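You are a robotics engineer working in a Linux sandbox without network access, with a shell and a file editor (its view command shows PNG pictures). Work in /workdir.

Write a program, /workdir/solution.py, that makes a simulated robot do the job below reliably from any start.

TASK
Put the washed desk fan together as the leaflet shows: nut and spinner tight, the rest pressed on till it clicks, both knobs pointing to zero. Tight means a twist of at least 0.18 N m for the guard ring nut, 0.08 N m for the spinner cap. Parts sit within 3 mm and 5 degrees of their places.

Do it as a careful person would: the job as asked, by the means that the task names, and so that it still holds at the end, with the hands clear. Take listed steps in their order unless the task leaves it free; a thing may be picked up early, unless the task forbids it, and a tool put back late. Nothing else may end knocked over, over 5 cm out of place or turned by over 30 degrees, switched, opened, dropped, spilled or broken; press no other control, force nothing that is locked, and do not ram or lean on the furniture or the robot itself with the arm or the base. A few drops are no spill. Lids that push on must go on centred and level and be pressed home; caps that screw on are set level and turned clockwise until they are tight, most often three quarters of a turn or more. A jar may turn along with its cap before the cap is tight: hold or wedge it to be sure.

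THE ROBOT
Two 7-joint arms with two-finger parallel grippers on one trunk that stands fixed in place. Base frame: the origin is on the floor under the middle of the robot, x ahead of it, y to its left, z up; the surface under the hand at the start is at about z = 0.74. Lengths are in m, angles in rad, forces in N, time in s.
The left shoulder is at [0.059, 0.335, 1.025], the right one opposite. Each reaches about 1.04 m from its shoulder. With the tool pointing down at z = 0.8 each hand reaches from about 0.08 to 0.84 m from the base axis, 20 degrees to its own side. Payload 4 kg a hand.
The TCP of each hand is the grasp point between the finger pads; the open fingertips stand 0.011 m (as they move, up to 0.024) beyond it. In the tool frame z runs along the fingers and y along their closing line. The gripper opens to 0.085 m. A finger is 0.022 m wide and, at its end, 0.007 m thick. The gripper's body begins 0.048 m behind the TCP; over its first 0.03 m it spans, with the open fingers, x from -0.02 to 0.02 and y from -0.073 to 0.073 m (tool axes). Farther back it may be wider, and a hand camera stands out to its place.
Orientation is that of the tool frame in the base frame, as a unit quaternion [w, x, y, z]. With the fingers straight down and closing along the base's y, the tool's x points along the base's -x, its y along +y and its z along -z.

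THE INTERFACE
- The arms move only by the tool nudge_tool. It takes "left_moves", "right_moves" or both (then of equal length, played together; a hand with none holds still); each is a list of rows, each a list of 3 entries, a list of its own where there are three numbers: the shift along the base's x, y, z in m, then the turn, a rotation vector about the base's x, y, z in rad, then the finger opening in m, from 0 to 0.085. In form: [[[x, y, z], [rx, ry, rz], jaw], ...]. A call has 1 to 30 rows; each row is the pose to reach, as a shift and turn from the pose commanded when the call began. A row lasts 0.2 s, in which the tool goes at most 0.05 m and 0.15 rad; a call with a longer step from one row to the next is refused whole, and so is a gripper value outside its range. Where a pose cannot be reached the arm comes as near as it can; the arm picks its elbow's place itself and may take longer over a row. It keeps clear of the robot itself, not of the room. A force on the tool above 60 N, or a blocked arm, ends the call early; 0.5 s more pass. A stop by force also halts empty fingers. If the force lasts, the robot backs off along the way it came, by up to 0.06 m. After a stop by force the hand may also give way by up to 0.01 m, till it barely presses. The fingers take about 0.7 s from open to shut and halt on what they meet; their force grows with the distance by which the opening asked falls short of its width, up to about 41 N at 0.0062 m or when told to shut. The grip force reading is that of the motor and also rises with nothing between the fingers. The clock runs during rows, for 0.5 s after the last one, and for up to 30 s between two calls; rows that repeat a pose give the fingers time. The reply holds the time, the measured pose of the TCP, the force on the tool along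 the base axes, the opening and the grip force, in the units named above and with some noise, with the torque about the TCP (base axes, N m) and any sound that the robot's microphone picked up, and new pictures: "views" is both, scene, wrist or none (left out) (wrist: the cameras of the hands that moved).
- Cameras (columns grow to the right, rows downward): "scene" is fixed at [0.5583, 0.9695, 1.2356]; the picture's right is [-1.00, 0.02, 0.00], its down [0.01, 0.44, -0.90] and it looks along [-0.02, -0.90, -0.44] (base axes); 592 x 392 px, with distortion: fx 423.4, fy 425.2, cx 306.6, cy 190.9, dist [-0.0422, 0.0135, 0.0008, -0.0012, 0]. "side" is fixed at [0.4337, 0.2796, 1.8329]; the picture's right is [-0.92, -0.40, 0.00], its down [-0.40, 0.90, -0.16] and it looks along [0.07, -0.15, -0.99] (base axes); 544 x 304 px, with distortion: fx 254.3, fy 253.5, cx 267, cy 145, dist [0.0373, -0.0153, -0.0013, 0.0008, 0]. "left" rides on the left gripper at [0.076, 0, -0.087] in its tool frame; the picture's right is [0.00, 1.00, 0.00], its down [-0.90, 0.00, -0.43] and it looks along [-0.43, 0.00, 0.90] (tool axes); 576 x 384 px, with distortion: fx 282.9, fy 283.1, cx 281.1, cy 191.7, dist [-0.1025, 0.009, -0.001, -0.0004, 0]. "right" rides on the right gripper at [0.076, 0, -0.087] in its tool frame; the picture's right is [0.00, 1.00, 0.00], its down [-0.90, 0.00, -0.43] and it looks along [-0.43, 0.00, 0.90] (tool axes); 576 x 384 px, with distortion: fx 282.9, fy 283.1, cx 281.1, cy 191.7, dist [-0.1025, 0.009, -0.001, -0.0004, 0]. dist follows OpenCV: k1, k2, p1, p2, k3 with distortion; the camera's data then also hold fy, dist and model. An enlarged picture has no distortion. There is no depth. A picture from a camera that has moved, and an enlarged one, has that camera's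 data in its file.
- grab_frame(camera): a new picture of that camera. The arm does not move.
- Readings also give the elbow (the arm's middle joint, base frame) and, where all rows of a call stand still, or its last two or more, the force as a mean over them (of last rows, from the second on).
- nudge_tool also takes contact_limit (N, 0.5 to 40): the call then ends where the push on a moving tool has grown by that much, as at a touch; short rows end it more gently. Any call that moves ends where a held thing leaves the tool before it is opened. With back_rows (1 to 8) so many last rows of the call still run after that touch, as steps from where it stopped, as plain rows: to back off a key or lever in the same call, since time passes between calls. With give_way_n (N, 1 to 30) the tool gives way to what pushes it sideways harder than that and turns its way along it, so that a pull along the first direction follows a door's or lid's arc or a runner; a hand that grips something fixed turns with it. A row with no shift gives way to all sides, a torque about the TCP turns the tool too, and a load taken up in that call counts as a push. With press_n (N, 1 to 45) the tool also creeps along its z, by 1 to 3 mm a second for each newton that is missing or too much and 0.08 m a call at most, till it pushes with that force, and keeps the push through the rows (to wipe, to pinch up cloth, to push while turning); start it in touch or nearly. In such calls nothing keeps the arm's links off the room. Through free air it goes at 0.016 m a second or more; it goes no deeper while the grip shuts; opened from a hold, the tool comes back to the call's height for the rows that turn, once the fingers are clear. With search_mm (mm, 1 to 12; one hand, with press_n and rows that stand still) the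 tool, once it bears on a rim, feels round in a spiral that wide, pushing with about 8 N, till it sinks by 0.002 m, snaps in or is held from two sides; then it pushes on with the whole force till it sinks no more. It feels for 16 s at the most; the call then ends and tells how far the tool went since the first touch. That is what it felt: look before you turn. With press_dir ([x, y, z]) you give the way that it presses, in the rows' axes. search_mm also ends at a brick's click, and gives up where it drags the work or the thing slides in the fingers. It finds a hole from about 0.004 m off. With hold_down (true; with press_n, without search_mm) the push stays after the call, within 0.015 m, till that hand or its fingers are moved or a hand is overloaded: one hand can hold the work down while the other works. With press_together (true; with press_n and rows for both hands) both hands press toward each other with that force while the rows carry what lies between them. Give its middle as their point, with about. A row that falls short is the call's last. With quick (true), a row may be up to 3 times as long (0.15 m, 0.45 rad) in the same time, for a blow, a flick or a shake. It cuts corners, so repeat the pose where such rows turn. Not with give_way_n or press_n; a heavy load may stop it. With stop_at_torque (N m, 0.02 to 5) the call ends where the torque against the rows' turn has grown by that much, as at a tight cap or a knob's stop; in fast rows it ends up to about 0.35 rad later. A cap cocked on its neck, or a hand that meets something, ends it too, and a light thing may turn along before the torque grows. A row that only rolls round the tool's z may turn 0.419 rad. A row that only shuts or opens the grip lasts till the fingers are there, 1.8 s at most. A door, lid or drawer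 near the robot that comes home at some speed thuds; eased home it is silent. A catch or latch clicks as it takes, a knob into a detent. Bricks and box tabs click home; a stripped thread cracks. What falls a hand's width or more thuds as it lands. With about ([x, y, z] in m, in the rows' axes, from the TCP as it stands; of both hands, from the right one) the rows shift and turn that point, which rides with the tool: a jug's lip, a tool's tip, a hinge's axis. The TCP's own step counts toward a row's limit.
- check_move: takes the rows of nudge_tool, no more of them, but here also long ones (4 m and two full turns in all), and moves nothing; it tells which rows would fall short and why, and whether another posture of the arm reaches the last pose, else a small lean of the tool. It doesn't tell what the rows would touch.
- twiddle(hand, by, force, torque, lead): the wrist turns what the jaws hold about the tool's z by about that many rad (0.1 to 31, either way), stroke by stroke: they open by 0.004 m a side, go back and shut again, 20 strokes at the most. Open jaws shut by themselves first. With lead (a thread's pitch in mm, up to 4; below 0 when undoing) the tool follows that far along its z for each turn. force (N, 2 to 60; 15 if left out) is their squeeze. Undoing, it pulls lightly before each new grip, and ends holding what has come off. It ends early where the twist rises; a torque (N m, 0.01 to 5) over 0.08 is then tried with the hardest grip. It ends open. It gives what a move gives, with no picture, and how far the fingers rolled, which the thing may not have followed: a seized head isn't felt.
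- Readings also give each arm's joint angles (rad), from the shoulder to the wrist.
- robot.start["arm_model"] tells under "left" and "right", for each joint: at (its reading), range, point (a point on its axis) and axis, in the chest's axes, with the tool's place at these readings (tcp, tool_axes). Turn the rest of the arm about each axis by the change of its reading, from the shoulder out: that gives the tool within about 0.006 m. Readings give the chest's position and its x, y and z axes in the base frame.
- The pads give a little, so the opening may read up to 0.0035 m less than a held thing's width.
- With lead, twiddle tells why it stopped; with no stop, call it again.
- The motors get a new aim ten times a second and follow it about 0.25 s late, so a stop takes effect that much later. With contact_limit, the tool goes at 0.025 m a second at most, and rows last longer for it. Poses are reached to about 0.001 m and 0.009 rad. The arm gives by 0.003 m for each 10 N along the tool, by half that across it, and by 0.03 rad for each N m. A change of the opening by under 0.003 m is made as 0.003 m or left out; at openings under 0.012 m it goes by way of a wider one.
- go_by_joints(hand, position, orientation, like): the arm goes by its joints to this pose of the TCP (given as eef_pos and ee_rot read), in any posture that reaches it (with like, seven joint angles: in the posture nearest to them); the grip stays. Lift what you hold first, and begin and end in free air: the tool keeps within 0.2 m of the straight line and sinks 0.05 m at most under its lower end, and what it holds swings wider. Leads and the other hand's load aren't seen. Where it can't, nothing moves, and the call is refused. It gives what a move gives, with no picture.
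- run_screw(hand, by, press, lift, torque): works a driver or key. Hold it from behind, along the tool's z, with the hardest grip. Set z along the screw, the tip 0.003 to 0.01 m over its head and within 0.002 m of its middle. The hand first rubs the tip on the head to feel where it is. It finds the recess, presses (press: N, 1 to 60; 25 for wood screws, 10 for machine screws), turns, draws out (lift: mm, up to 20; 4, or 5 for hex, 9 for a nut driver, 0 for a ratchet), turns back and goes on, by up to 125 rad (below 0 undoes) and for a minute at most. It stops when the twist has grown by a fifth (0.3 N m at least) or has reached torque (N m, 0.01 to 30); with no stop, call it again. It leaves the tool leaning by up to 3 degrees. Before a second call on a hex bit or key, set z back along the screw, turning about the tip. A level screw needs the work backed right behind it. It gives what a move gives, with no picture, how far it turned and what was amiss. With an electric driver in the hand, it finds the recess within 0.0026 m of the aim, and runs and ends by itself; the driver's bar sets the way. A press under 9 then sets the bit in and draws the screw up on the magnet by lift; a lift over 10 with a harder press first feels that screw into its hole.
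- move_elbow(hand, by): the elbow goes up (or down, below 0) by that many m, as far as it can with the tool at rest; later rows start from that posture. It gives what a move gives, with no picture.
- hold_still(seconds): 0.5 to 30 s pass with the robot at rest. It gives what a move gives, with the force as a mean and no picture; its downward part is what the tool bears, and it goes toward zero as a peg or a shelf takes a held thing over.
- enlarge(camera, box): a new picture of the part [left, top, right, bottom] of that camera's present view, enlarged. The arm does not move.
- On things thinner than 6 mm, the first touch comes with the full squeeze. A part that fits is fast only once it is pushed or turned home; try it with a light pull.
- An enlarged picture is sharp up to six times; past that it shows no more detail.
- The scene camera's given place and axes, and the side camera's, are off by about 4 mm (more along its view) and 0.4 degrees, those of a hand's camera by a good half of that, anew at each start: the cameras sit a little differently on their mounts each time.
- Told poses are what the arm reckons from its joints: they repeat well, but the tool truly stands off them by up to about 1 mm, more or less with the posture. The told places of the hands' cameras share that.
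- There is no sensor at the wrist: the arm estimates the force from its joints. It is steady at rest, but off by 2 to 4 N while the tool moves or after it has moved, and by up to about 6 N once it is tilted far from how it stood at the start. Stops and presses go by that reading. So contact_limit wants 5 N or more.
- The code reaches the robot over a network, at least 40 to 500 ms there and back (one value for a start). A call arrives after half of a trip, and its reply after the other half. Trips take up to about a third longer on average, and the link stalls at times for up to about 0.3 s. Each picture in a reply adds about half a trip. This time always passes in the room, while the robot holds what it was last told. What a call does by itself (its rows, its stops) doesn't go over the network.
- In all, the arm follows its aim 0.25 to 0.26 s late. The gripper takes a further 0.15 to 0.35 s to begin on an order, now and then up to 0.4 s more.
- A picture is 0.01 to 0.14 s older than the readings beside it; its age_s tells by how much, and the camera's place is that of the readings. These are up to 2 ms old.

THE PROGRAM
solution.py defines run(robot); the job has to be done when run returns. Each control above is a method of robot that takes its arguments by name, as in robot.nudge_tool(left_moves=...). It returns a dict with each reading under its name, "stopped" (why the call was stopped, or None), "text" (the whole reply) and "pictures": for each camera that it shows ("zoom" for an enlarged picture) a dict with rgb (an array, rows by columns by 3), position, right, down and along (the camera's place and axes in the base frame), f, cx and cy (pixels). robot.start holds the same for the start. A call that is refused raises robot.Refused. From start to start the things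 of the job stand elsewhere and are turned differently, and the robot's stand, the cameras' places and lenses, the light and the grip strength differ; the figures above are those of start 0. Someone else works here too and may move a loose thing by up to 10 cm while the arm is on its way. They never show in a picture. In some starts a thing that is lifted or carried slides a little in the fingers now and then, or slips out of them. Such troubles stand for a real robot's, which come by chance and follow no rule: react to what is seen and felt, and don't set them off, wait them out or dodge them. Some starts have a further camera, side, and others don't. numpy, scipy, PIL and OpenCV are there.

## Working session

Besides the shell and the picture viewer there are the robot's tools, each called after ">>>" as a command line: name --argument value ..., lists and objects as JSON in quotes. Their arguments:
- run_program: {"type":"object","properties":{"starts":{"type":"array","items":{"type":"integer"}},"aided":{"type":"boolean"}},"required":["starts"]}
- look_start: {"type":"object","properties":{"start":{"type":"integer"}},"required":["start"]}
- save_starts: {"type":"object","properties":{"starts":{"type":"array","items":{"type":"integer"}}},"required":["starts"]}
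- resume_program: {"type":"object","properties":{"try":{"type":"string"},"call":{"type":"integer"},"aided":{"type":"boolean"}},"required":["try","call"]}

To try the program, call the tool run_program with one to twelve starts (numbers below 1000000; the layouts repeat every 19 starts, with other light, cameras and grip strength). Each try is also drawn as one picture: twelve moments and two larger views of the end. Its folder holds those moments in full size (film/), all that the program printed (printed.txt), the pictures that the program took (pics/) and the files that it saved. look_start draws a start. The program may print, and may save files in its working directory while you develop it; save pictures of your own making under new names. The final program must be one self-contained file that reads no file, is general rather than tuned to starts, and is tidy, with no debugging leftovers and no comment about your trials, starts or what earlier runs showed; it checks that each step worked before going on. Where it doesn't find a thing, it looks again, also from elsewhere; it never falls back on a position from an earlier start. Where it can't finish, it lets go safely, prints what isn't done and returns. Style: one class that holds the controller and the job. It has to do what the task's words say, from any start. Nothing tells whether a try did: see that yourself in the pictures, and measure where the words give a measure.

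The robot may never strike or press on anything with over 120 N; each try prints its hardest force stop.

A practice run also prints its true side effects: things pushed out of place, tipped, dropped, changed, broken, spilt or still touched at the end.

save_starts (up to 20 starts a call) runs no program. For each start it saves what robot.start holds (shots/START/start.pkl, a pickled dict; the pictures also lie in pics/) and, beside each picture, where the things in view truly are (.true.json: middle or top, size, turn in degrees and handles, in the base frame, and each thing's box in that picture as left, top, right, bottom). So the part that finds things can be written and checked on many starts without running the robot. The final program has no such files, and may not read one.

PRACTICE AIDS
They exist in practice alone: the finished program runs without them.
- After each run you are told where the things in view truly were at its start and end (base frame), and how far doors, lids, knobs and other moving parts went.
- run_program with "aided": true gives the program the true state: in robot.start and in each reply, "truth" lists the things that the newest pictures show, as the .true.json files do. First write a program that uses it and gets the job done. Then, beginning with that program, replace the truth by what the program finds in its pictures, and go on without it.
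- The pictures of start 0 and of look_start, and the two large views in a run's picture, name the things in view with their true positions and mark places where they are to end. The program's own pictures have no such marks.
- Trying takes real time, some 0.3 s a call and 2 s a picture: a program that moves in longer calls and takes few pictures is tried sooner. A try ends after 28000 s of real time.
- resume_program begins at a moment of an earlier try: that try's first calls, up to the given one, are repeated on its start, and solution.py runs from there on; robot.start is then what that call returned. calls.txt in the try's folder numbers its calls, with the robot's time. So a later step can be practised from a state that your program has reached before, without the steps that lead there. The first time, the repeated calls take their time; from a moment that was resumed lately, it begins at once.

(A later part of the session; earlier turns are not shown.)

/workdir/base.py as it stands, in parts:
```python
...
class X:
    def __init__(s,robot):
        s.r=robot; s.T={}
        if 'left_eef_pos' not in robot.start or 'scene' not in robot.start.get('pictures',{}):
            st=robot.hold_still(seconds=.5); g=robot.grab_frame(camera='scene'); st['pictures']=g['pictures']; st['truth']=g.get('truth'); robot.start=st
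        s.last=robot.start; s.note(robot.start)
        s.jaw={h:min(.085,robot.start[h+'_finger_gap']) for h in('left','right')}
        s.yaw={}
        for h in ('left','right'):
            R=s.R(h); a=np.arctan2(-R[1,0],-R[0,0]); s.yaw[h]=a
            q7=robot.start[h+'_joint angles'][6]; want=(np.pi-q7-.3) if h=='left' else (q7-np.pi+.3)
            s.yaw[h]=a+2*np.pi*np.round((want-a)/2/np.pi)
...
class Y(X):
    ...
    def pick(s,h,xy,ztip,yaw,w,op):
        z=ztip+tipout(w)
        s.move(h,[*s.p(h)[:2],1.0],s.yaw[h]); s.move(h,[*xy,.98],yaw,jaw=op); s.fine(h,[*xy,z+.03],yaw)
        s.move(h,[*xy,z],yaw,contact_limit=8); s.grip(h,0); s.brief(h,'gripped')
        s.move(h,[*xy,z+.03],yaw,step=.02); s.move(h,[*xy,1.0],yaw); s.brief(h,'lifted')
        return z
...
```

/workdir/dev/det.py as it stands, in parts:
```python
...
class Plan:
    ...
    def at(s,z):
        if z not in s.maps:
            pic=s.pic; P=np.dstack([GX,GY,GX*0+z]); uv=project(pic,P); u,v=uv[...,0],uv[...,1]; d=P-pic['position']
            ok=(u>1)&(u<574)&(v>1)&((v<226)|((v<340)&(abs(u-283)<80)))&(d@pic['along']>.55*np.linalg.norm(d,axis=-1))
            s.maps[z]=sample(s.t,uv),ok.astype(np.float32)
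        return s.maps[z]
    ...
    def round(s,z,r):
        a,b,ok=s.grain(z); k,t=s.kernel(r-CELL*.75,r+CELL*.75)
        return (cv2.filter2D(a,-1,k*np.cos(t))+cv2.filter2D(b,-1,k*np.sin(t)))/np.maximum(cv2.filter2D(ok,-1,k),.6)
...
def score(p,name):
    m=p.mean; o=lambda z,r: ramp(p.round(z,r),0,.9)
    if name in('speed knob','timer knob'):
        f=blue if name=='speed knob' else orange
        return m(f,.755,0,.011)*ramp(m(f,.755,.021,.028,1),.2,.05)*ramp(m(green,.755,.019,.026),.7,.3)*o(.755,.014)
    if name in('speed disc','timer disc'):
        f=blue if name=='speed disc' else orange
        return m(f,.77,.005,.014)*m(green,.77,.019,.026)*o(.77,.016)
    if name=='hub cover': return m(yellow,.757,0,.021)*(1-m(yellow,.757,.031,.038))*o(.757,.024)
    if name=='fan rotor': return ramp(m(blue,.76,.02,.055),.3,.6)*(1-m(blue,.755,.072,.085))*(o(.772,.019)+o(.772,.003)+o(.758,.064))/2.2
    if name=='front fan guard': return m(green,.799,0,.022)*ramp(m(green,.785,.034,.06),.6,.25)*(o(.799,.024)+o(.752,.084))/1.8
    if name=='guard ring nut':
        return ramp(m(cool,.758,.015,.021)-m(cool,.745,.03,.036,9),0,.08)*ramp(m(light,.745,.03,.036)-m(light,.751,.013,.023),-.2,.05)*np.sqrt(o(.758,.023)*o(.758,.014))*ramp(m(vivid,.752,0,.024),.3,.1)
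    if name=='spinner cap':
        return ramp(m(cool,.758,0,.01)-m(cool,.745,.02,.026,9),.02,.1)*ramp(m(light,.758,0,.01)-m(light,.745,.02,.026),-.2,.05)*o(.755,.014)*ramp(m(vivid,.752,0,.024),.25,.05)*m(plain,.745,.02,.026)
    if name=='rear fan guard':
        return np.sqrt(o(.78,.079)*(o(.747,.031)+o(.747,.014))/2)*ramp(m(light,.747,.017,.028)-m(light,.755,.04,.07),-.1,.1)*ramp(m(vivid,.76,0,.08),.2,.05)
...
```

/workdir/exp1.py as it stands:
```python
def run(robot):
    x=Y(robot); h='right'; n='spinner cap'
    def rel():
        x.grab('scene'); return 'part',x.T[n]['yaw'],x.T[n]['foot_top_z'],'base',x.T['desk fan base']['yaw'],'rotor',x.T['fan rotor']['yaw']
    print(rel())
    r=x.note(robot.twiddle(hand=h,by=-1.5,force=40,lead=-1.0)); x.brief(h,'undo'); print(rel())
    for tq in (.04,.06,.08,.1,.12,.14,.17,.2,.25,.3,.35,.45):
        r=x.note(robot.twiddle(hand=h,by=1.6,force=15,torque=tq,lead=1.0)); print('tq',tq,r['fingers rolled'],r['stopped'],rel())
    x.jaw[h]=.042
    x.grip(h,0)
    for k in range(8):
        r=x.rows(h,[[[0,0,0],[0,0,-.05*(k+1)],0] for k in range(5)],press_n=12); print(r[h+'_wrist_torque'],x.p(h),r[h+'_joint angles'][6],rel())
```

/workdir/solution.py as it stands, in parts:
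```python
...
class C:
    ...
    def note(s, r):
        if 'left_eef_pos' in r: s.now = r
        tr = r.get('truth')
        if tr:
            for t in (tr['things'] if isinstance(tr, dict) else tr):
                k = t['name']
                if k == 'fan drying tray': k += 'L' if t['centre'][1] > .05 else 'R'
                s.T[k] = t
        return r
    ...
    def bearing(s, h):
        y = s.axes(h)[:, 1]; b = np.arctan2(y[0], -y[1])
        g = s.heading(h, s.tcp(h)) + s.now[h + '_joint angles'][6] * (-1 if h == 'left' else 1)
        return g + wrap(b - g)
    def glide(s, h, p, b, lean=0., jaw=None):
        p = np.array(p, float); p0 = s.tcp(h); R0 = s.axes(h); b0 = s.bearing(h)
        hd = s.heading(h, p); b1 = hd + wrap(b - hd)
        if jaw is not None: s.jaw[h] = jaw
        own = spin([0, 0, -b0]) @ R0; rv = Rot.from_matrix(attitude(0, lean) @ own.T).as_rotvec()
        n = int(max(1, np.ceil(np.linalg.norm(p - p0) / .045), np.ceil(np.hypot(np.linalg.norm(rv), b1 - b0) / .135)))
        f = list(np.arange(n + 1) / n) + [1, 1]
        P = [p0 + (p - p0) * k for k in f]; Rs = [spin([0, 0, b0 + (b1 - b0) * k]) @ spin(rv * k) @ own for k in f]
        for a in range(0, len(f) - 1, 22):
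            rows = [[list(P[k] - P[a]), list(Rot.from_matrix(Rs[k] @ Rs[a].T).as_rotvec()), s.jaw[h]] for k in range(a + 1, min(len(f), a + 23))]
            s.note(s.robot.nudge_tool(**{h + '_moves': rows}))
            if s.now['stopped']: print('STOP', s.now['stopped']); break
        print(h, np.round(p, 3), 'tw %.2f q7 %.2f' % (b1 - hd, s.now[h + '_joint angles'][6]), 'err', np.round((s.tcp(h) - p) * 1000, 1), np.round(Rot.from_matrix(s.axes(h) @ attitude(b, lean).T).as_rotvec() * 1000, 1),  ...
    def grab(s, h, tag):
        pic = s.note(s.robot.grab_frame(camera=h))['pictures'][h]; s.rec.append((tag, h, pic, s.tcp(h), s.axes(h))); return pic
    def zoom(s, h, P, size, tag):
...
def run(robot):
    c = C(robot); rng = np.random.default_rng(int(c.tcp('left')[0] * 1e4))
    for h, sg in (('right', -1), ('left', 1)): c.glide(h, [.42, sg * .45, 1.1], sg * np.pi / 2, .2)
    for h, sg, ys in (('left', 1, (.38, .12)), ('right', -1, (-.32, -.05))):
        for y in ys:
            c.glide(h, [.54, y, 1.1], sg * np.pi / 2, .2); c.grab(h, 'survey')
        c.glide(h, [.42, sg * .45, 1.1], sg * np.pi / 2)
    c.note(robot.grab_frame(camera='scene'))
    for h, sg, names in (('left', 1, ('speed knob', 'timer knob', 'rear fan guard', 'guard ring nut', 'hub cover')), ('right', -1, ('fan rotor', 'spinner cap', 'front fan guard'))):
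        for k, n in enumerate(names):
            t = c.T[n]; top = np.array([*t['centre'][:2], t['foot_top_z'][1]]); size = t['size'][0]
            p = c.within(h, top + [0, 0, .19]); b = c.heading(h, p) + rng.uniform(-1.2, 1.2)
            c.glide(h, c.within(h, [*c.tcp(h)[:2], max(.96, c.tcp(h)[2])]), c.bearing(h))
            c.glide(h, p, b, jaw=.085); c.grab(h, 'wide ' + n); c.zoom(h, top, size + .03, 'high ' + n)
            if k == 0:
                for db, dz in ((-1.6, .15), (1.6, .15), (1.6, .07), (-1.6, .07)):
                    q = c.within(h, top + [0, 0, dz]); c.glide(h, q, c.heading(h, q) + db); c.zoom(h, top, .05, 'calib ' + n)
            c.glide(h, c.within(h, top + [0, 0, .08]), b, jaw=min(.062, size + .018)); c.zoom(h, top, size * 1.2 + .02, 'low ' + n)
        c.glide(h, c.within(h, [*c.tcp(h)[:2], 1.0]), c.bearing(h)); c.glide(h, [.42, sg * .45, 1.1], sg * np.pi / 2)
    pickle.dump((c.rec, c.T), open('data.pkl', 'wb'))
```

View /tmp/m.png

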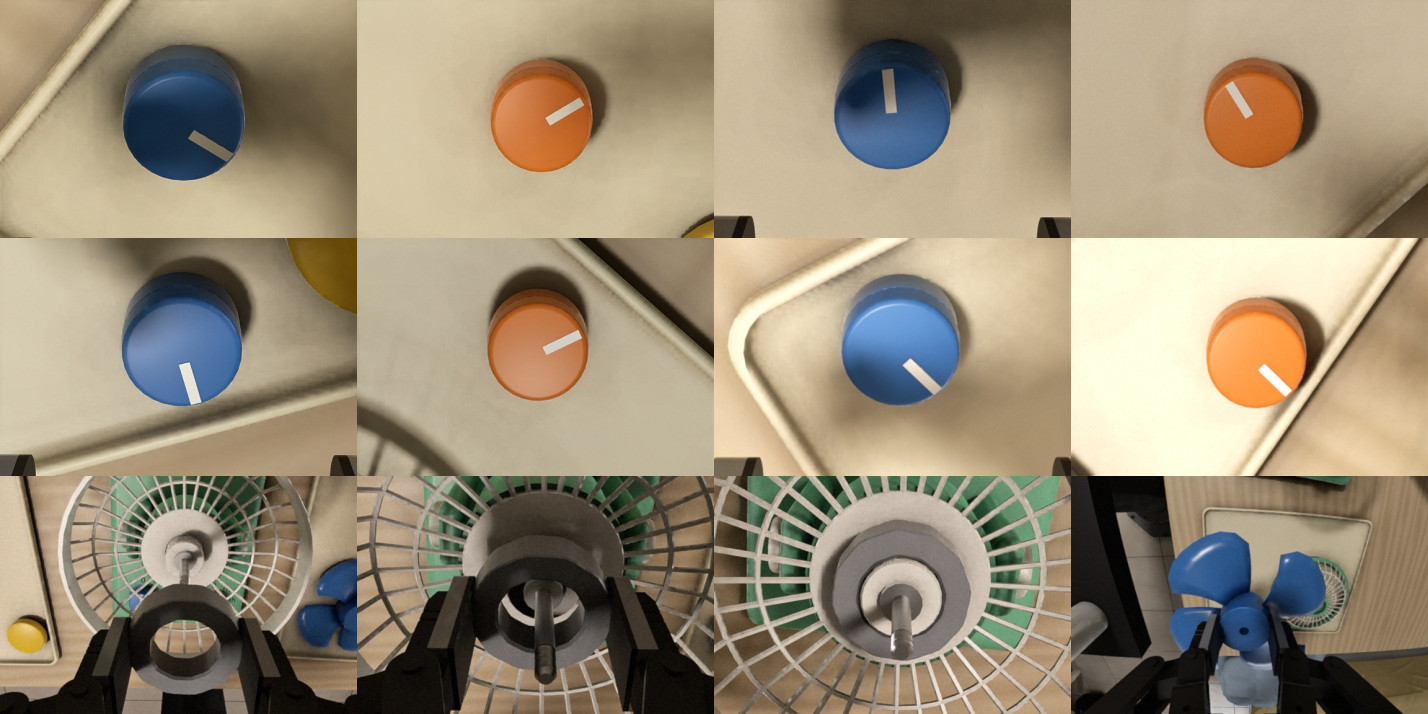

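```bash
mkdir -p /workdir/src && cd /workdir/src && cat > a_head.py <<'EOF'
"""Put the desk fan together in the order of its leaflet, seeing with the two hand cameras.

Lengths are in m, angles in rad, forces in N, all in the robot's base frame. A part's position is
the middle of its top. A hand's bearing is the direction in which its camera stands out, its lean
swings the fingers toward the camera's side, and its twist is the bearing as seen from the shoulder.
"""
from functools import lru_cache
from itertools import product
from types import SimpleNamespace

import cv2
import numpy as np
from scipy.optimize import least_squares
from scipy.spatial.transform import Rotation

UP = np.array([0., 0., 1.])
TABLE, TRAY_FLOOR, TRAY_RIM = .740, .744, .751
TRAY_HALF = np.array([.158, .128])
CELL = .002
GRID = np.stack(np.meshgrid(np.arange(.2, .9, CELL), np.arange(-.66, .72, CELL), indexing='ij'), -1)

SIDE = {'left': 1, 'right': -1}
SHOULDER = {hand: np.array([.06, .33 * side, 1.025]) for hand, side in SIDE.items()}
WRIST, REACH, MOST_TWIST, OPEN = .3095, .722, 2.5, .085
CAMERA = np.array([.0755, 0, -.087])
CAMERA_AXES = np.array([[0, -.9026, -.4305], [1, 0, 0], [0, -.4305, .9026]])

# The base, measured from the motor's axis; its y runs from the knobs' edge toward the motor.
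PLATE, PLATE_TOP, BOSS_TOP, SHAFT_TOP = np.array([[-.0775, -.13], [.0775, .07]]), .770, .888, .930
PINS = {'speed knob': (-.04, -.095), 'timer knob': (.04, -.095)}

# An outline is a list of profiles, each a list of (radius, height over the top) in mm.
DISC = [[(16., 0)]]
BOSS = [[(13.3, 0)], [(7., 4)], [(3., 42)]]
KNOB = dict(height=.017, radius=.014, width=.0277, tips=.004, entry=.796, rest=.787, seat=.787,
            fix='press', outline=[[(13., 0), (13.6, -.5), (13.75, -1.5), (13.85, -16.5)]])

# In the leaflet's order. The fingertips grip `tips` over a part's underside, at `offset` from its
# axis. Its top stands at `entry` as it meets its mate, at `rest` once on it, and at `seat` when home.
PARTS = {name: SimpleNamespace(**{'offset': 0, **spec}) for name, spec in {
    'speed knob': KNOB,
    'timer knob': KNOB,
    'rear guard': dict(height=.036, radius=.08, width=.004, tips=.025, offset=.0785, entry=.924,
                       rest=.906, seat=.906, fix='lay',
                       outline=[[(14.2, -33.1)], [(31.4, -33.1)], [(79.85, 0)]]),
    'ring nut': dict(height=.014, radius=.023, width=.0458, tips=.003, entry=.902, rest=.893,
                     seat=.887, fix='screw', outline=[[(22.9, 0), (22.9, -14)], [(13.8, 0)]]),
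    'rotor': dict(height=.028, radius=.065, width=.038, tips=.019, entry=.958, rest=.920,
                  seat=.920, fix='lay', outline=[[(19., 0)], [(3.25, 0)]]),
    'spinner': dict(height=.016, radius=.014, width=.0278, tips=.003, entry=.946, rest=.939,
                    seat=.936, fix='screw', outline=[[(12., -.3), (13.9, -4.5), (13.85, -16)]]),
    'front guard': dict(height=.055, radius=.084, width=.0482, tips=.0465, entry=.961, rest=.9545,
                        seat=.9545, fix='press', outline=[[(24.1, 0)], [(18.15, 0)]]),
    'hub cover': dict(height=.018, radius=.024, width=.0476, tips=.009, entry=.9725, rest=.966,
                      seat=.966, fix='press', outline=[[(23.65, -2), (23.65, -11.5)]]),
}.items()}


# Geometry

def wrap(angle):
    return (angle + np.pi) % (2 * np.pi) - np.pi


def spin(vector):
    return Rotation.from_rotvec(vector).as_matrix()


def turn_of(matrix):
    return Rotation.from_matrix(matrix).as_rotvec()


def about_z(angle):
    cos, sin = np.cos(angle), np.sin(angle)
    return np.array([[cos, -sin, 0], [sin, cos, 0], [0, 0, 1]])


def direction(vector):
    return np.arctan2(vector[1], vector[0])


def apart(a, b):
    """Level distance between points."""
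    return np.linalg.norm(np.asarray(a)[..., :2] - np.asarray(b)[..., :2], axis=-1)


def spokes(count):
    angles = np.arange(count) * 2 * np.pi / count
    return np.c_[np.cos(angles), np.sin(angles), np.zeros(count)]


def attitude(bearing, lean=0.):
    return about_z(bearing) @ spin([0, -lean, 0]) @ np.diag([1., -1., -1.])


def bearing_of(axes):
    return direction(axes[:, 1]) + np.pi / 2


def heading(hand, point):
    return direction(np.asarray(point)[:2] - SHOULDER[hand][:2])


def twist_of(hand, point, axes):
    return wrap(bearing_of(axes) - heading(hand, point))


def within_reach(hand, point, axes):
    """The point itself, or the nearest one at its height that the tool reaches in this attitude."""
    wrist = point - WRIST * axes[:, 2] - SHOULDER[hand]
    most = np.sqrt(REACH ** 2 - wrist[2] ** 2)
    return point - wrist * [1, 1, 0] * max(0., 1 - most / np.hypot(*wrist[:2]))


def strain(hand, point, axes):
    """How awkward a pose is for the arm; infinite if it is out of reach."""
    twist = abs(twist_of(hand, point, axes))
    stretch = np.linalg.norm(point - WRIST * axes[:, 2] - SHOULDER[hand])
    if twist > MOST_TWIST or stretch > REACH:
        return np.inf
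    return .3 * twist + 3 * max(0, twist - 1.8) + 30 * max(0, stretch - REACH + .03)


def tip_length(gap):
    """How far the fingertips stand beyond the TCP at this opening."""
    return np.sqrt(.05715 ** 2 - (gap / 2 - .00538) ** 2) - .0324


def hand_points(opening, gap):
    """Corners of the fingers, body and camera in the tool frame, while closing down to gap."""
    points = [(x, side * y, tip_length(gap) - height)
              for side, x, height in product((-1, 1), (-.011, 0, .011), (0, .006, .012, .025, .05))
              for y in (gap / 2, opening / 2 + .003, opening / 2 + .008 + .45 * height)]
    points += [(x, side * min(.073, opening / 2 + .04), -.048) for x in (-.02, .02) for side in (-1, 1)]
    points += list(product((.055, .1), (-.03, 0, .03), (-.07,)))
    return np.vstack([points, spokes(12) * .045 - .078 * UP])


def clearance(points, posts):
    """Least gap between the points and upright posts, given as rows of x, y, radius and top."""
    posts = posts[apart(posts, points.mean(0)) < posts[:, 2] + .2]
    beside = apart(points[:, None], posts) - posts[:, 2]
    return np.maximum(beside, points[:, 2:] - posts[:, 3]).min(initial=.1)


def rectangle(corners, centre, angle):
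    """Points along the edge of a rectangle that is turned about its origin and set at centre."""
    (x0, y0), (x1, y1) = corners
    ends = np.array([(x0, y0), (x1, y0), (x1, y1), (x0, y1), (x0, y0)])
    edge = np.vstack([np.linspace(a, b, int(apart(a, b) / .006)) for a, b in zip(ends, ends[1:])])
    return centre + edge @ about_z(angle)[:2, :2].T


def inside(points, corners, centre, angle, margin=0.):
    local = (np.asarray(points)[..., :2] - centre) @ about_z(angle)[:2, :2]
    return ((local > corners[0] - margin) & (local < corners[1] + margin)).all(-1)


def posts_at(spots, radius, top):
    spots = np.atleast_2d(spots)[:, :2]
    return np.c_[spots, np.full(len(spots), radius), np.full(len(spots), top)]


# Pictures

def project(pic, points):
    rays = points - pic['position']
    depth = np.maximum(rays @ pic['along'], 1e-3)
    u, v = rays @ pic['right'] / depth, rays @ pic['down'] / depth
    if 'dist' in pic:
        k1, k2, p1, p2, k3 = pic['dist']
        r2 = u * u + v * v
        k = 1 + r2 * (k1 + r2 * (k2 + r2 * k3))
        u, v = (u * k + 2 * p1 * u * v + p2 * (r2 + 2 * u * u),
                v * k + p1 * (r2 + 2 * v * v) + 2 * p2 * u * v)
    return np.stack([pic['cx'] + pic['f'] * u, pic['cy'] + pic.get('fy', pic['f']) * v], -1)


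def remount(pic, error):
    """The picture with its camera shifted and turned by a mounting error, in the camera's axes."""
    axes = np.column_stack([pic['right'], pic['down'], pic['along']])
    right, down, along = (axes @ spin(error[3:])).T
    return dict(pic, position=pic['position'] + axes @ error[:3], right=right, down=down, along=along)


def pixels_per_metre(pic, point):
    return pic['f'] / ((point - pic['position']) @ pic['along'])


def tones(rgb):
    """Blue against red, green against both, and lightness, on a log scale."""
    red, green, blue = np.moveaxis(np.log(rgb.astype(np.float32) + 8), -1, 0)
    return np.dstack([blue - red, green - (red + blue) / 2, (red + green + blue) / 3])


def weighted(image):
    return image * np.float32([2.5, 3.5, .8])


def sample(image, pixels):
    pixels = pixels.astype(np.float32)
    return cv2.remap(image, pixels[..., 0], pixels[..., 1], cv2.INTER_LINEAR)


def ramp(value, zero, one):
    return np.clip((value - zero) / (one - zero), 0, 1)


# Measuring round things in enlarged pictures

def contour(pic, outline, centre, count):
    """Points of an outline's silhouette about its centre, and their outward normals in the picture."""
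    out, eye = spokes(count), pic['position'] - centre
    points = []
    for profile in outline:
        radius, height = np.array(profile).T / 1000
        widest = np.argmax((radius - (out @ eye)[:, None]) / (eye[2] - height), 1)
        points.append(out * radius[widest, None] + np.outer(height[widest], UP))
    points, out = np.vstack(points), np.tile(out, (len(outline), 1))
    along = project(pic, centre + points + 1e-4 * np.cross(UP, out)) - project(pic, centre + points)
    return points, np.c_[-along[:, 1], along[:, 0]] / np.linalg.norm(along, axis=1)[:, None]


def edge_finder(pic, blur):
    """A function that tells, for rows of pixels, how strong an edge across each row's normal is."""
    image = cv2.GaussianBlur(weighted(tones(pic['rgb'])), (0, 0), blur) * (blur * 1.25)
    slopes = cv2.Sobel(image, -1, 1, 0, ksize=1), cv2.Sobel(image, -1, 0, 1, ksize=1)

    def strength(pixels, normals):
        gx, gy = (sample(slope, pixels) for slope in slopes)
        nx, ny = normals.T[:, :, None, None]
        return np.maximum(np.linalg.norm(gx * nx + gy * ny, axis=-1)
                          - np.linalg.norm(gx * ny - gy * nx, axis=-1), 0)
    return strength


def fit_outline(pic, outline, centre, span=.008, depth=False, hinge=None):
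    """Fit a level outline near centre; with depth its height too, with hinge its tilt about that.

    Returns the centre, the tilt, and the share of the outline that lies on edges.
    """
    scale = pixels_per_metre(pic, centre)
    step = max(.0004, 1 / scale, span / 30)
    steps = np.arange(-span, span + step / 2, step)
    shifts = np.stack(np.meshgrid(steps, steps, [0]), -1).reshape(-1, 3)
    points, normals = contour(pic, outline, centre, 72)
    edges = edge_finder(pic, max(1, .6 * step * scale))(
        project(pic, (centre + points)[:, None] + shifts), normals)
    guess = np.r_[centre + shifts[np.argmax((edges / (edges + .2)).mean(0))], 0]
    free = 4 if hinge is not None else 3 if depth else 2
    pose, strength = guess.copy(), edge_finder(pic, 1.5)

    def drawn(values):
        tilted = points if hinge is None else points @ spin(hinge * values[3]).T
        return project(pic, values[:3] + tilted)

    def misses(values):
        return ((drawn(values) - found) * normals).sum(1) / scale

    def residuals(values):
        values = np.r_[values, pose[free:]]
        return np.r_[1000 * trust * misses(values), (values - guess) * [1, 1, 3, .5]]

    for band in (.0012, .0007, .0004, .0003):
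        points, normals = contour(pic, outline, pose[:3], 120)
        width = max(band * scale, 1.5)
        offsets, rows = np.linspace(-1.5, 1.5, 61) * width, np.arange(len(points))
        edges = strength(drawn(pose)[:, None] + offsets[:, None] * normals[:, None], normals)
        peak = np.clip(np.argmax(edges * np.exp(-.5 * (offsets / width) ** 2), 1), 1, 59)
        for _ in range(6):
            here = edges[rows, peak]
            peak = np.clip(peak + (edges[rows, peak + 1] > here) - (edges[rows, peak - 1] > here), 1, 59)
        found, height = drawn(pose) + offsets[peak, None] * normals, edges[rows, peak]
        trust = np.sqrt(height / (height + .15)) * (height > .05) * (abs(offsets[peak]) < 1.4 * width)
        pose[:free] = least_squares(residuals, pose[:free], loss='cauchy', f_scale=band * 400,
                                    x_scale=[.001, .001, .001, .05][:free]).x
    return pose[:3], pose[3], np.mean((trust > 0) & (abs(misses(pose)) < max(.0003, .8 / scale)))


def pointer_angle(pic, centre):
    """Direction of the white bar on a knob, or None if it does not show."""
    out = spokes(720)
    whiteness = np.log(cv2.GaussianBlur(pic['rgb'].min(-1).astype(np.float32), (0, 0), 1) + 8)
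    bar = centre + np.linspace(.005, .012, 12)[:, None, None] * out
    strips = [sample(whiteness, project(pic, bar + aside * np.cross(UP, out)))
              for aside in (-.0006, .0006, -.002, .002)]
    ridge = (np.minimum(*strips[:2]) - np.maximum(*strips[2:])).mean(0)
    return direction(np.maximum(ridge - ridge.max() / 2, 0) @ out) if ridge.max() > .08 else None


# Finding things in wide pictures

def plan_view(pic):
    """A function that lays the picture on the grid at a height: tones against the table's, and a mask."""
    image = cv2.GaussianBlur(tones(pic['rgb']), (0, 0), .7)

    @lru_cache(None)
    def layer(height):
        points = np.dstack([GRID, np.full(GRID.shape[:2], height)])
        pixels, rays = project(pic, points), points - pic['position']
        u, v = np.moveaxis(pixels, -1, 0)
        past_fingers = (v < 226) | ((v < 340) & (abs(u - 283) < 80))
        ahead = rays @ pic['along'] > .55 * np.linalg.norm(rays, axis=-1)
        return sample(image, pixels), np.float32((u > 1) & (u < 574) & (v > 1) & past_fingers & ahead)

    colours, shown = layer(.745)
    ground = colours[(shown > 0) & (GRID[..., 0] > .35) & (GRID[..., 0] < .8)]
    neutral = np.median(ground[ground[:, 2] >= np.percentile(ground[:, 2], 35)], 0)
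    return lambda height: (layer(height)[0] - neutral, layer(height)[1])


def annulus(inner, outer):
    """An averaging kernel on the grid, and each of its cells' doubled direction."""
    cells = np.arange(-int(outer / CELL) - 1, int(outer / CELL) + 2) * CELL
    x, y = np.meshgrid(cells, cells, indexing='ij')
    radius = np.hypot(x, y)
    kernel = ramp(radius, inner - CELL / 2, inner + CELL / 2) * ramp(radius, outer + CELL / 2, outer - CELL / 2)
    return np.float32(kernel / kernel.sum()), np.float32(2 * np.arctan2(y, x))


def grain(view, height):
    """Cosine and sine of the edges' doubled direction on the grid, and where they are known."""
    colours, shown = view(height)
    gx, gy = np.gradient(weighted(colours), axis=(0, 1))
    shown = cv2.erode(shown, np.ones((3, 3)))
    weight = shown / ((gx * gx + gy * gy).sum(-1) + .03 ** 2)
    return (gx * gx - gy * gy).sum(-1) * weight, (2 * gx * gy).sum(-1) * weight, shown


HUES = {
    'blue': lambda b, g, l: ramp(b, .3, .5) * ramp(g, .2, .12),
    'green': lambda b, g, l: ramp(g, .08, .16) * ramp(b, 0, .12),
    'orange': lambda b, g, l: ramp(b, -.22, -.4) * ramp(g + .25 * b, .03, -.03),
    'yellow': lambda b, g, l: ramp(b, -.2, -.35) * ramp(g + .25 * b, 0, .05),
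    'plain': lambda b, g, l: (ramp(b, .3, .18) * ramp(b, -.45, -.3) * ramp(abs(g), .12, .07)
                              * ramp(l, -1.5, -1.1)),
    'vivid': lambda b, g, l: np.max([ramp(b, .4, .55), ramp(b, -.3, -.45), ramp(g, .08, .16)], 0),
    'cool': lambda b, g, l: b,
    'light': lambda b, g, l: l,
}


def likeness(view, name):
    """For each cell of the grid, how much the picture looks like the thing standing there (0 to 1)."""
    def mean(hue, height, inner, outer, unseen=0.):
        (colours, shown), (kernel, _) = view(height), annulus(inner, outer)
        total = cv2.filter2D(np.float32(HUES[hue](*np.moveaxis(colours, -1, 0))) * shown, -1, kernel)
        share = cv2.filter2D(shown, -1, kernel)
        return np.where(share > .55, total / np.maximum(share, .1), unseen)

    def circle(height, radius):
        cos, sin, shown = grain(view, height)
        kernel, angle = annulus(radius - .75 * CELL, radius + .75 * CELL)
        match = cv2.filter2D(cos, -1, kernel * np.cos(angle)) + cv2.filter2D(sin, -1, kernel * np.sin(angle))
        return ramp(match / np.maximum(cv2.filter2D(shown, -1, kernel), .6), 0, .9)

    hue = 'blue' if 'speed' in name else 'orange'
    if 'knob' in name:
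        return (mean(hue, .755, 0, .011) * ramp(mean(hue, .755, .021, .028, 1), .2, .05)
                * ramp(mean('green', .755, .019, .026), .7, .3) * circle(.755, .014))
    if 'disc' in name:
        return mean(hue, .77, .005, .014) * mean('green', .77, .019, .026) * circle(.77, .016)
    if name == 'rear guard':
        return (np.sqrt(circle(.78, .079) * (circle(.747, .031) + circle(.747, .014)) / 2)
                * ramp(mean('light', .747, .017, .028) - mean('light', .755, .04, .07), -.1, .1)
                * ramp(mean('vivid', .76, 0, .08), .2, .05))
    if name == 'ring nut':
        return (ramp(mean('cool', .758, .015, .021) - mean('cool', .745, .03, .036, 9), 0, .08)
                * ramp(mean('light', .745, .03, .036) - mean('light', .751, .013, .023), -.2, .05)
                * np.sqrt(circle(.758, .023) * circle(.758, .014))
                * ramp(mean('vivid', .752, 0, .024), .3, .1))
    if name == 'rotor':
        return (ramp(mean('blue', .76, .02, .055), .3, .6) * (1 - mean('blue', .755, .072, .085))
                * (circle(.772, .019) + circle(.772, .003) + circle(.758, .064)) / 2.2)
    if name == 'spinner':
        return (ramp(mean('cool', .758, 0, .01) - mean('cool', .745, .02, .026, 9), .02, .1)
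                * ramp(mean('light', .758, 0, .01) - mean('light', .745, .02, .026), -.2, .05)
                * ramp(mean('vivid', .752, 0, .024), .25, .05) * mean('plain', .745, .02, .026)
                * circle(.755, .014))
    if name == 'front guard':
        return (mean('green', .799, 0, .022) * ramp(mean('green', .785, .034, .06), .6, .25)
                * (circle(.799, .024) + circle(.752, .084)) / 1.8)
    if name == 'hub cover':
        return mean('yellow', .757, 0, .021) * (1 - mean('yellow', .757, .031, .038)) * circle(.757, .024)
    return circle(.905, .08) * ramp(mean('vivid', .77, 0, .07), .1, .3)


def peak(scores):
    """The best spot on the grid and its score."""
    cell = np.unravel_index(scores.argmax(), scores.shape)
    return GRID[cell], scores[cell]


def find_trays(views):
    """Centre and turn of each rectangle with a tray's size."""
    cos, sin, shown = np.sum([grain(view, .75) for view in views], 0)
    cos, sin = cos / np.maximum(shown, 1), sin / np.maximum(shown, 1)
    size, (long, wide) = cos.shape[::-1], np.int_(np.round(TRAY_HALF / CELL))
    best, turns = np.zeros_like(cos), np.zeros_like(cos)
    for angle in np.radians(np.arange(-45, 46)):
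        warp = cv2.getRotationMatrix2D((size[0] / 2, size[1] / 2), -np.degrees(angle), 1)
        across = cv2.warpAffine(np.float32(cos * np.cos(2 * angle) + sin * np.sin(2 * angle)), warp, size)
        ends, sides = cv2.blur(across, (115, 3)), cv2.blur(-across, (3, 145))
        edges = [np.roll(ends, long, 0), np.roll(ends, -long, 0), np.roll(sides, wide, 1), np.roll(sides, -wide, 1)]
        match = cv2.warpAffine(np.prod(np.maximum(edges, .02), 0) ** .25, warp, size,
                               flags=cv2.INTER_LINEAR | cv2.WARP_INVERSE_MAP)
        turns[match > best] = angle
        best = np.maximum(best, match)
    trays = []
    while len(trays) < 2 and best.max() > .45:
        centre, _ = peak(best)
        trays.append((centre, float(turns.flat[best.argmax()])))
        best[apart(GRID, centre) < .25] = 0
    return trays

EOF
cat > b_class.py <<'EOF'

class FanAssembler:
    """The controller and the job. A step that goes wrong raises RuntimeError and is tried anew."""

    def __init__(self, robot):
        self.robot, self.readings = robot, robot.start
        self.jaw = dict.fromkeys(SIDE, OPEN)
        self.mount_error = {hand: np.zeros(6) for hand in SIDE}
        self.hold = None
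        self.snaps = 0
        self.trays, self.bumps = [], []
        self.sightings = {name: np.zeros(GRID.shape[:2]) for name in (*PARTS, 'speed disc', 'timer disc', 'head')}
        self.axis, self.yaw = None, 0.
        self.placed, self.done = [], []

    # Readings

    def call(self, control, **arguments):
        reply = getattr(self.robot, control)(**arguments)
        if 'left_eef_pos' in reply:
            self.readings = reply
        self.snaps += sum('heard' in line and 'snap' in line for line in reply['text'].splitlines())
        return reply

    def tcp(self, hand):
        return np.array(self.readings[hand + '_eef_pos'])

    def axes(self, hand):
        return Rotation.from_quat(np.roll(self.readings[hand + '_ee_rot'], -1)).as_matrix()

    def gap(self, hand):
        return self.readings[hand + '_finger_gap']

    def load(self, hand):
        return self.readings[hand + '_force'][2]

    def bearing(self, hand):
        """The hand's bearing, counted on past a half turn as the last joint is wound."""
        rough = heading(hand, self.tcp(hand)) - SIDE[hand] * self.readings[hand + '_joint angles'][6]
        return rough + wrap(bearing_of(self.axes(hand)) - rough)

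    def holding(self, hand):
        return self.hold is not None and self.hold.hand == hand

    # Moving

    def nudge(self, hand, steps, **options):
        """Play (shift, turn) steps; tell whether they were stopped, and notice a part that is lost."""
        rows = [[list(map(float, shift)), list(map(float, turn)), float(self.jaw[hand])] for shift, turn in steps]
        stopped = self.call('nudge_tool', **{hand + '_moves': rows}, **options)['stopped']
        if self.holding(hand) and ('left the tool' in (stopped or '') or self.gap(hand) < self.hold.gap * .6):
            name, self.hold = self.hold.name, None
            raise RuntimeError(f'the {name} slipped out of the fingers')
        return stopped

    def grip(self, hand, opening):
        self.jaw[hand] = opening
        self.nudge(hand, [(np.zeros(3), np.zeros(3))])

    def glide(self, hand, point, axes=None, touch=None, pace=.04):
        """Go straight to a pose. With touch, a push of that force ends the move and True is returned."""
        start, first = self.tcp(hand), self.bearing(hand)
        axes = self.axes(hand) if axes is None else axes
        roll = heading(hand, point) + twist_of(hand, point, axes) - first
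        if abs(wrap(roll)) < .2:
            roll = wrap(roll)
        own = about_z(-first) @ self.axes(hand)
        swing = turn_of(about_z(-first - roll) @ axes @ own.T)
        count = int(max(np.linalg.norm(point - start) / pace, np.hypot(np.linalg.norm(swing), roll) / .135)) + 1
        poses = [(start + (point - start) * share, about_z(first + roll * share) @ spin(swing * share) @ own)
                 for share in (*np.linspace(0, 1, count + 1), 1, 1)]
        for k in range(0, count + 2, 22):
            steps = [(spot - poses[k][0], turn_of(turned @ poses[k][1].T)) for spot, turned in poses[k + 1:k + 23]]
            stopped = self.nudge(hand, steps, **({'contact_limit': touch} if touch else {}))
            if stopped and not touch:
                raise RuntimeError(f'the {hand} hand was stopped: {stopped}')
            if stopped:
                return True
        return False

    def rise(self, hand, by):
        self.glide(hand, within_reach(hand, self.tcp(hand) + by * UP, self.axes(hand)), pace=.025)

    def body(self, hand):
        """Points of the hand and of what it holds, in the tool frame."""
        points = hand_points(self.gap(hand), self.gap(hand))
        if self.holding(hand):
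            part = PARTS[self.hold.name]
            rim = spokes(24) * part.radius - part.height * UP
            points = np.vstack([points, self.hold.top + rim @ self.hold.level])
        return points

    def travel(self, hand, point, axes):
        """Go up, over and down to a pose, or as near as the arm reaches, clear of all that is known."""
        start, before, first = self.tcp(hand), self.axes(hand), self.bearing(hand)
        point = within_reach(hand, point, axes)
        roll = heading(hand, point) + twist_of(hand, point, axes) - first
        body, posts = self.body(hand), self.obstacles()
        for height in np.arange(max(start[2], point[2]), 1.2, .02):
            near = within_reach(hand, np.r_[start[:2], height], before)
            far = within_reach(hand, np.r_[point[:2], height], axes)
            if all(clearance(near + (far - near) * share + body @ (about_z(roll * turn) @ end).T, posts) > .012
                   for share in np.linspace(0, 1, 15) for turn, end in ((share, before), (share - 1, axes))):
                break
        if height > start[2] + .005:
            self.glide(hand, near)
        if height > point[2] + .005:
            self.glide(hand, far, axes)
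        self.glide(hand, point, axes)
        if np.linalg.norm(self.tcp(hand) - point) > .01:
            self.glide(hand, point, axes)

    def park(self, hand):
        spot = np.array([.42, .45 * SIDE[hand], 1.08])
        if apart(self.tcp(hand), spot) > .02:
            self.travel(hand, spot, attitude(heading(hand, spot), .2))

    def take_turn(self, hand):
        """Get the other hand out of the way."""
        self.park('left' if hand == 'right' else 'right')

    # What stands where

    def place(self, name):
        return self.axis + about_z(self.yaw)[:2, :2] @ PINS.get(name, (0, 0))

    def fan_top(self):
        return max([SHAFT_TOP] + [PARTS[name].rest for name in self.placed])

    def floor(self, spot):
        on_tray = any(inside(spot, (-TRAY_HALF, TRAY_HALF), *tray) for tray in self.trays)
        return TRAY_FLOOR if on_tray else TABLE

    def nearer_hand(self, spot):
        return min(SIDE, key=lambda hand: apart(spot, SHOULDER[hand]))

    def fan_posts(self):
        yoke = self.axis + np.outer([-.045, .045], about_z(self.yaw)[:2, 0])
        return np.vstack([posts_at(self.axis, .034, .87), posts_at(self.axis, .014, SHAFT_TOP),
                          posts_at(yoke, .016, .87)]
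                         + [posts_at(self.place(name), PARTS[name].radius, PARTS[name].rest) for name in self.placed])

    def table_posts(self, skip=None):
        posts = [np.zeros((0, 4)), *self.bumps]
        posts += [posts_at(rectangle((-TRAY_HALF, TRAY_HALF), *tray), .006, TRAY_RIM) for tray in self.trays]
        for name, part in PARTS.items():
            spot, score = peak(self.sightings[name])
            if name != skip and name not in self.placed and score > .3:
                posts.append(posts_at(spot, part.radius + .003, TRAY_FLOOR + part.height))
        return np.vstack(posts)

    def obstacles(self, skip=None):
        if self.axis is None:
            return np.vstack([self.table_posts(skip), posts_at((.6, 0), .4, SHAFT_TOP)])
        plate = posts_at(rectangle(PLATE, self.axis, self.yaw), .004, PLATE_TOP)
        return np.vstack([self.table_posts(skip), self.fan_posts(), plate])

    # Looking

    def close_up(self, hand, point, size):
        """An enlarged picture, size across, about a point."""
        x, y, depth = ((point - self.tcp(hand)) @ self.axes(hand) - CAMERA) @ CAMERA_AXES
        half = np.clip(size / depth * 283 / 2, 32, 190) * np.array([1.5, 1])
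        middle = np.clip(np.array([x, y]) * 283 / depth + [281, 192], half + 1, [575, 383] - half)
        box = [int(edge) for edge in (*(middle - half), *(middle + half))]
        return remount(self.call('enlarge', camera=hand, box=box)['pictures']['zoom'], self.mount_error[hand])

    def measure(self, hand, outline, point, span=.008, **freedom):
        """Fit an outline near a point in a new picture; None if it is not there."""
        size = 2 * (max(radius for profile in outline for radius, _ in profile) / 1000 + span) + .006
        pic = self.close_up(hand, point, size)
        top, tilt, share = fit_outline(pic, outline, point, span, **freedom)
        return SimpleNamespace(top=top, tilt=tilt, share=share, pic=pic) if share > .45 else None

    def hover(self, hand, point, axes, height, back=.015, aside=0.):
        """Bring the camera over a point, so that the point's height hardly affects where it shows."""
        shift = about_z(bearing_of(axes)) @ [back, aside, 0] - axes @ CAMERA
        body, posts = self.body(hand) @ axes.T, self.obstacles()
        for level in np.arange(height, 1.15, .01):
            spot = within_reach(hand, np.r_[point[:2] + shift[:2], level], axes)
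            if clearance(spot + body, posts) > .015:
                break
        self.travel(hand, spot, axes)

    def scan(self, hand):
        """Take a wide picture and note what shows in it; what was there and does not show fades."""
        view = plan_view(remount(self.call('grab_frame', camera=hand)['pictures'][hand], self.mount_error[hand]))
        kept = 1 - .4 * cv2.erode(view(.76)[1], np.ones((15, 15)))
        for name, old in self.sightings.items():
            if name not in self.placed and (name != 'head' or 'rear guard' in self.placed):
                self.sightings[name] = np.maximum(old * kept, likeness(view, name) * self.plausible(name))
        return view

    def plausible(self, name):
        """Weights against the pictures on the leaflet behind the trays, and the base's own colours."""
        weights = np.ones(GRID.shape[:2])
        if self.trays:
            far = max(centre[0] for centre, _ in self.trays) + TRAY_HALF[0]
            weights *= 1 - .5 * ramp(GRID[..., 0], far + .03, far + .07)
        if name in PARTS and self.axis is not None:
            weights *= 1 - inside(GRID, PLATE, self.axis, self.yaw, .005)
        return weights

    def survey(self, ahead=.54):
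        """Look over the whole table from above."""
        views = []
        for hand, stations in (('right', (-.36, -.18, 0.)), ('left', (.38, .16))):
            self.take_turn(hand)
            self.jaw[hand] = OPEN
            for station in stations:
                self.travel(hand, np.array([ahead, station, 1.1]), attitude(SIDE[hand] * np.pi / 2, .2))
                views.append(self.scan(hand))
        if len(self.trays) < 2:
            self.trays = max(self.trays, find_trays(views), key=len)

    def candidates(self, name):
        """Look closer at each spot where a thing may be, surveying anew when none is left.

        Yields the hand that hovers there and the spot, until the caller has what it wants.
        """
        for ahead in (None, .46, .6):
            if ahead:
                self.survey(ahead)
            for _ in range(4):
                spot, score = peak(self.sightings[name] * self.plausible(name))
                if score < .25:
                    break
                hand = self.nearer_hand(spot)
                self.take_turn(hand)
                self.jaw[hand] = OPEN
                height = .98 if name in PARTS else 1.06
                self.hover(hand, spot, attitude(heading(hand, spot), .2), height, back=0)
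                self.scan(hand)
                found, score = peak(self.sightings[name] * self.plausible(name))
                if apart(found, spot) < .04:
                    yield hand, found
                    self.sightings[name][apart(GRID, found) < .025] = 0
        raise RuntimeError(f'the {name} was not found')

    def locate(self, name):
        """Find a loose part; returns the hand that saw it, its top and, for a knob, its pointer."""
        part = PARTS[name]
        for hand, spot in self.candidates(name):
            seen = self.measure(hand, part.outline, np.r_[spot, self.floor(spot) + part.height], .012)
            pointer = pointer_angle(seen.pic, seen.top) if seen and name in PINS else 0.
            if seen and pointer is not None:
                return hand, seen.top, pointer

    def see_dials(self, hand, span):
        """Where the two dials are, as discs or with their knobs on; None if either does not show."""
        dials = []
        for name in PINS:
            outline, height = (PARTS[name].outline, PARTS[name].rest) if name in self.placed else (DISC, PLATE_TOP)
            dials.append(self.measure(hand, outline, np.r_[self.place(name), height], span))
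        return dials if all(dials) and abs(apart(dials[0].top, dials[1].top) - .08) < .003 else None

    def set_base(self, speed, timer):
        self.yaw = direction(timer - speed)
        self.axis = (speed + timer)[:2] / 2 - about_z(self.yaw)[:2, :2] @ np.mean(list(PINS.values()), 0)

    def summit(self):
        """The outline to be seen on top of the motor's axis, and its height."""
        for name in self.placed[::-1]:
            if name in ('ring nut', 'rotor', 'front guard', 'hub cover'):
                return PARTS[name].outline, PARTS[name].seat
        return BOSS, BOSS_TOP

    def find_fan(self):
        """Find the fan by its two dials or, once the rear guard hides them, by its head."""
        self.axis = None
        if 'rear guard' in self.placed:
            for hand, spot in self.candidates('head'):
                outline, height = self.summit()
                seen = self.measure(hand, outline, np.r_[spot, height], .012)
                if seen:
                    self.axis = seen.top[:2]
                    return
        for hand, speed in self.candidates('speed disc'):
            timer, score = peak(self.sightings['timer disc'] * (abs(apart(GRID, speed) - .08) < .008))
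            if score > .15:
                self.set_base(speed, timer)
                self.hover(hand, (speed + timer) / 2, self.axes(hand), 1., back=0)
                dials = self.see_dials(hand, .012)
                if dials:
                    return self.set_base(dials[0].top, dials[1].top)
                self.axis = None

    def calibrate(self, names):
        """Work out how a camera sits on its hand, from views of one part from both sides."""
        name = min(names, key=lambda name: min(
            apart(peak(self.sightings[name])[0], shoulder) for shoulder in SHOULDER.values()))
        hand, top, _ = self.locate(name)
        views = []
        for twist, height, back, aside in ((1.5, .85, .02, 0), (1.5, .85, .09, 0), (1.5, 1., .02, .1),
                                           (-1.5, 1., .02, .1), (-1.5, .85, .09, 0), (-1.5, .85, .02, 0)):
            self.hover(hand, top, attitude(heading(hand, top) + twist), height, back, aside * np.sign(twist))
            seen = self.measure(hand, PARTS[name].outline, top, .014, depth=True)
            if seen:
                views.append((seen.pic, project(seen.pic, seen.top)))

        def residuals(values):
            centre = np.r_[values[6:], top[2]]
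            misses = [(project(remount(pic, values[:6]), centre) - pixel) / pixels_per_metre(pic, centre)
                      for pic, pixel in views]
            return np.r_[np.ravel(misses) / .0002, values[:6] / .004]

        best = least_squares(residuals, np.r_[np.zeros(6), top[:2]], x_scale=.001)
        if len(views) < 5 or abs(best.fun).max() > 5:
            raise RuntimeError(f'the views of the {name} disagree')
        self.mount_error[hand] += best.x[:6]

    # Taking and putting down

    def placing(self, name, hold):
        """The easiest attitude in which to bring a part, held so, to its place, and its strain."""
        part, spot, options = PARTS[name], self.place(name), []
        for angle in [self.yaw + np.pi / 2 - hold.pointer] if name in PINS else np.arange(-3., 3., .25):
            axes = about_z(angle) @ hold.level
            high = np.r_[spot, self.fan_top() + part.height + .015] - axes @ hold.top
            cost = strain(hold.hand, high, axes)
            if name in PINS and cost < np.inf:
                low = np.r_[spot, part.seat] - axes @ hold.top
                room = clearance(low + hand_points(part.width + .012, part.width) @ axes.T, self.fan_posts())
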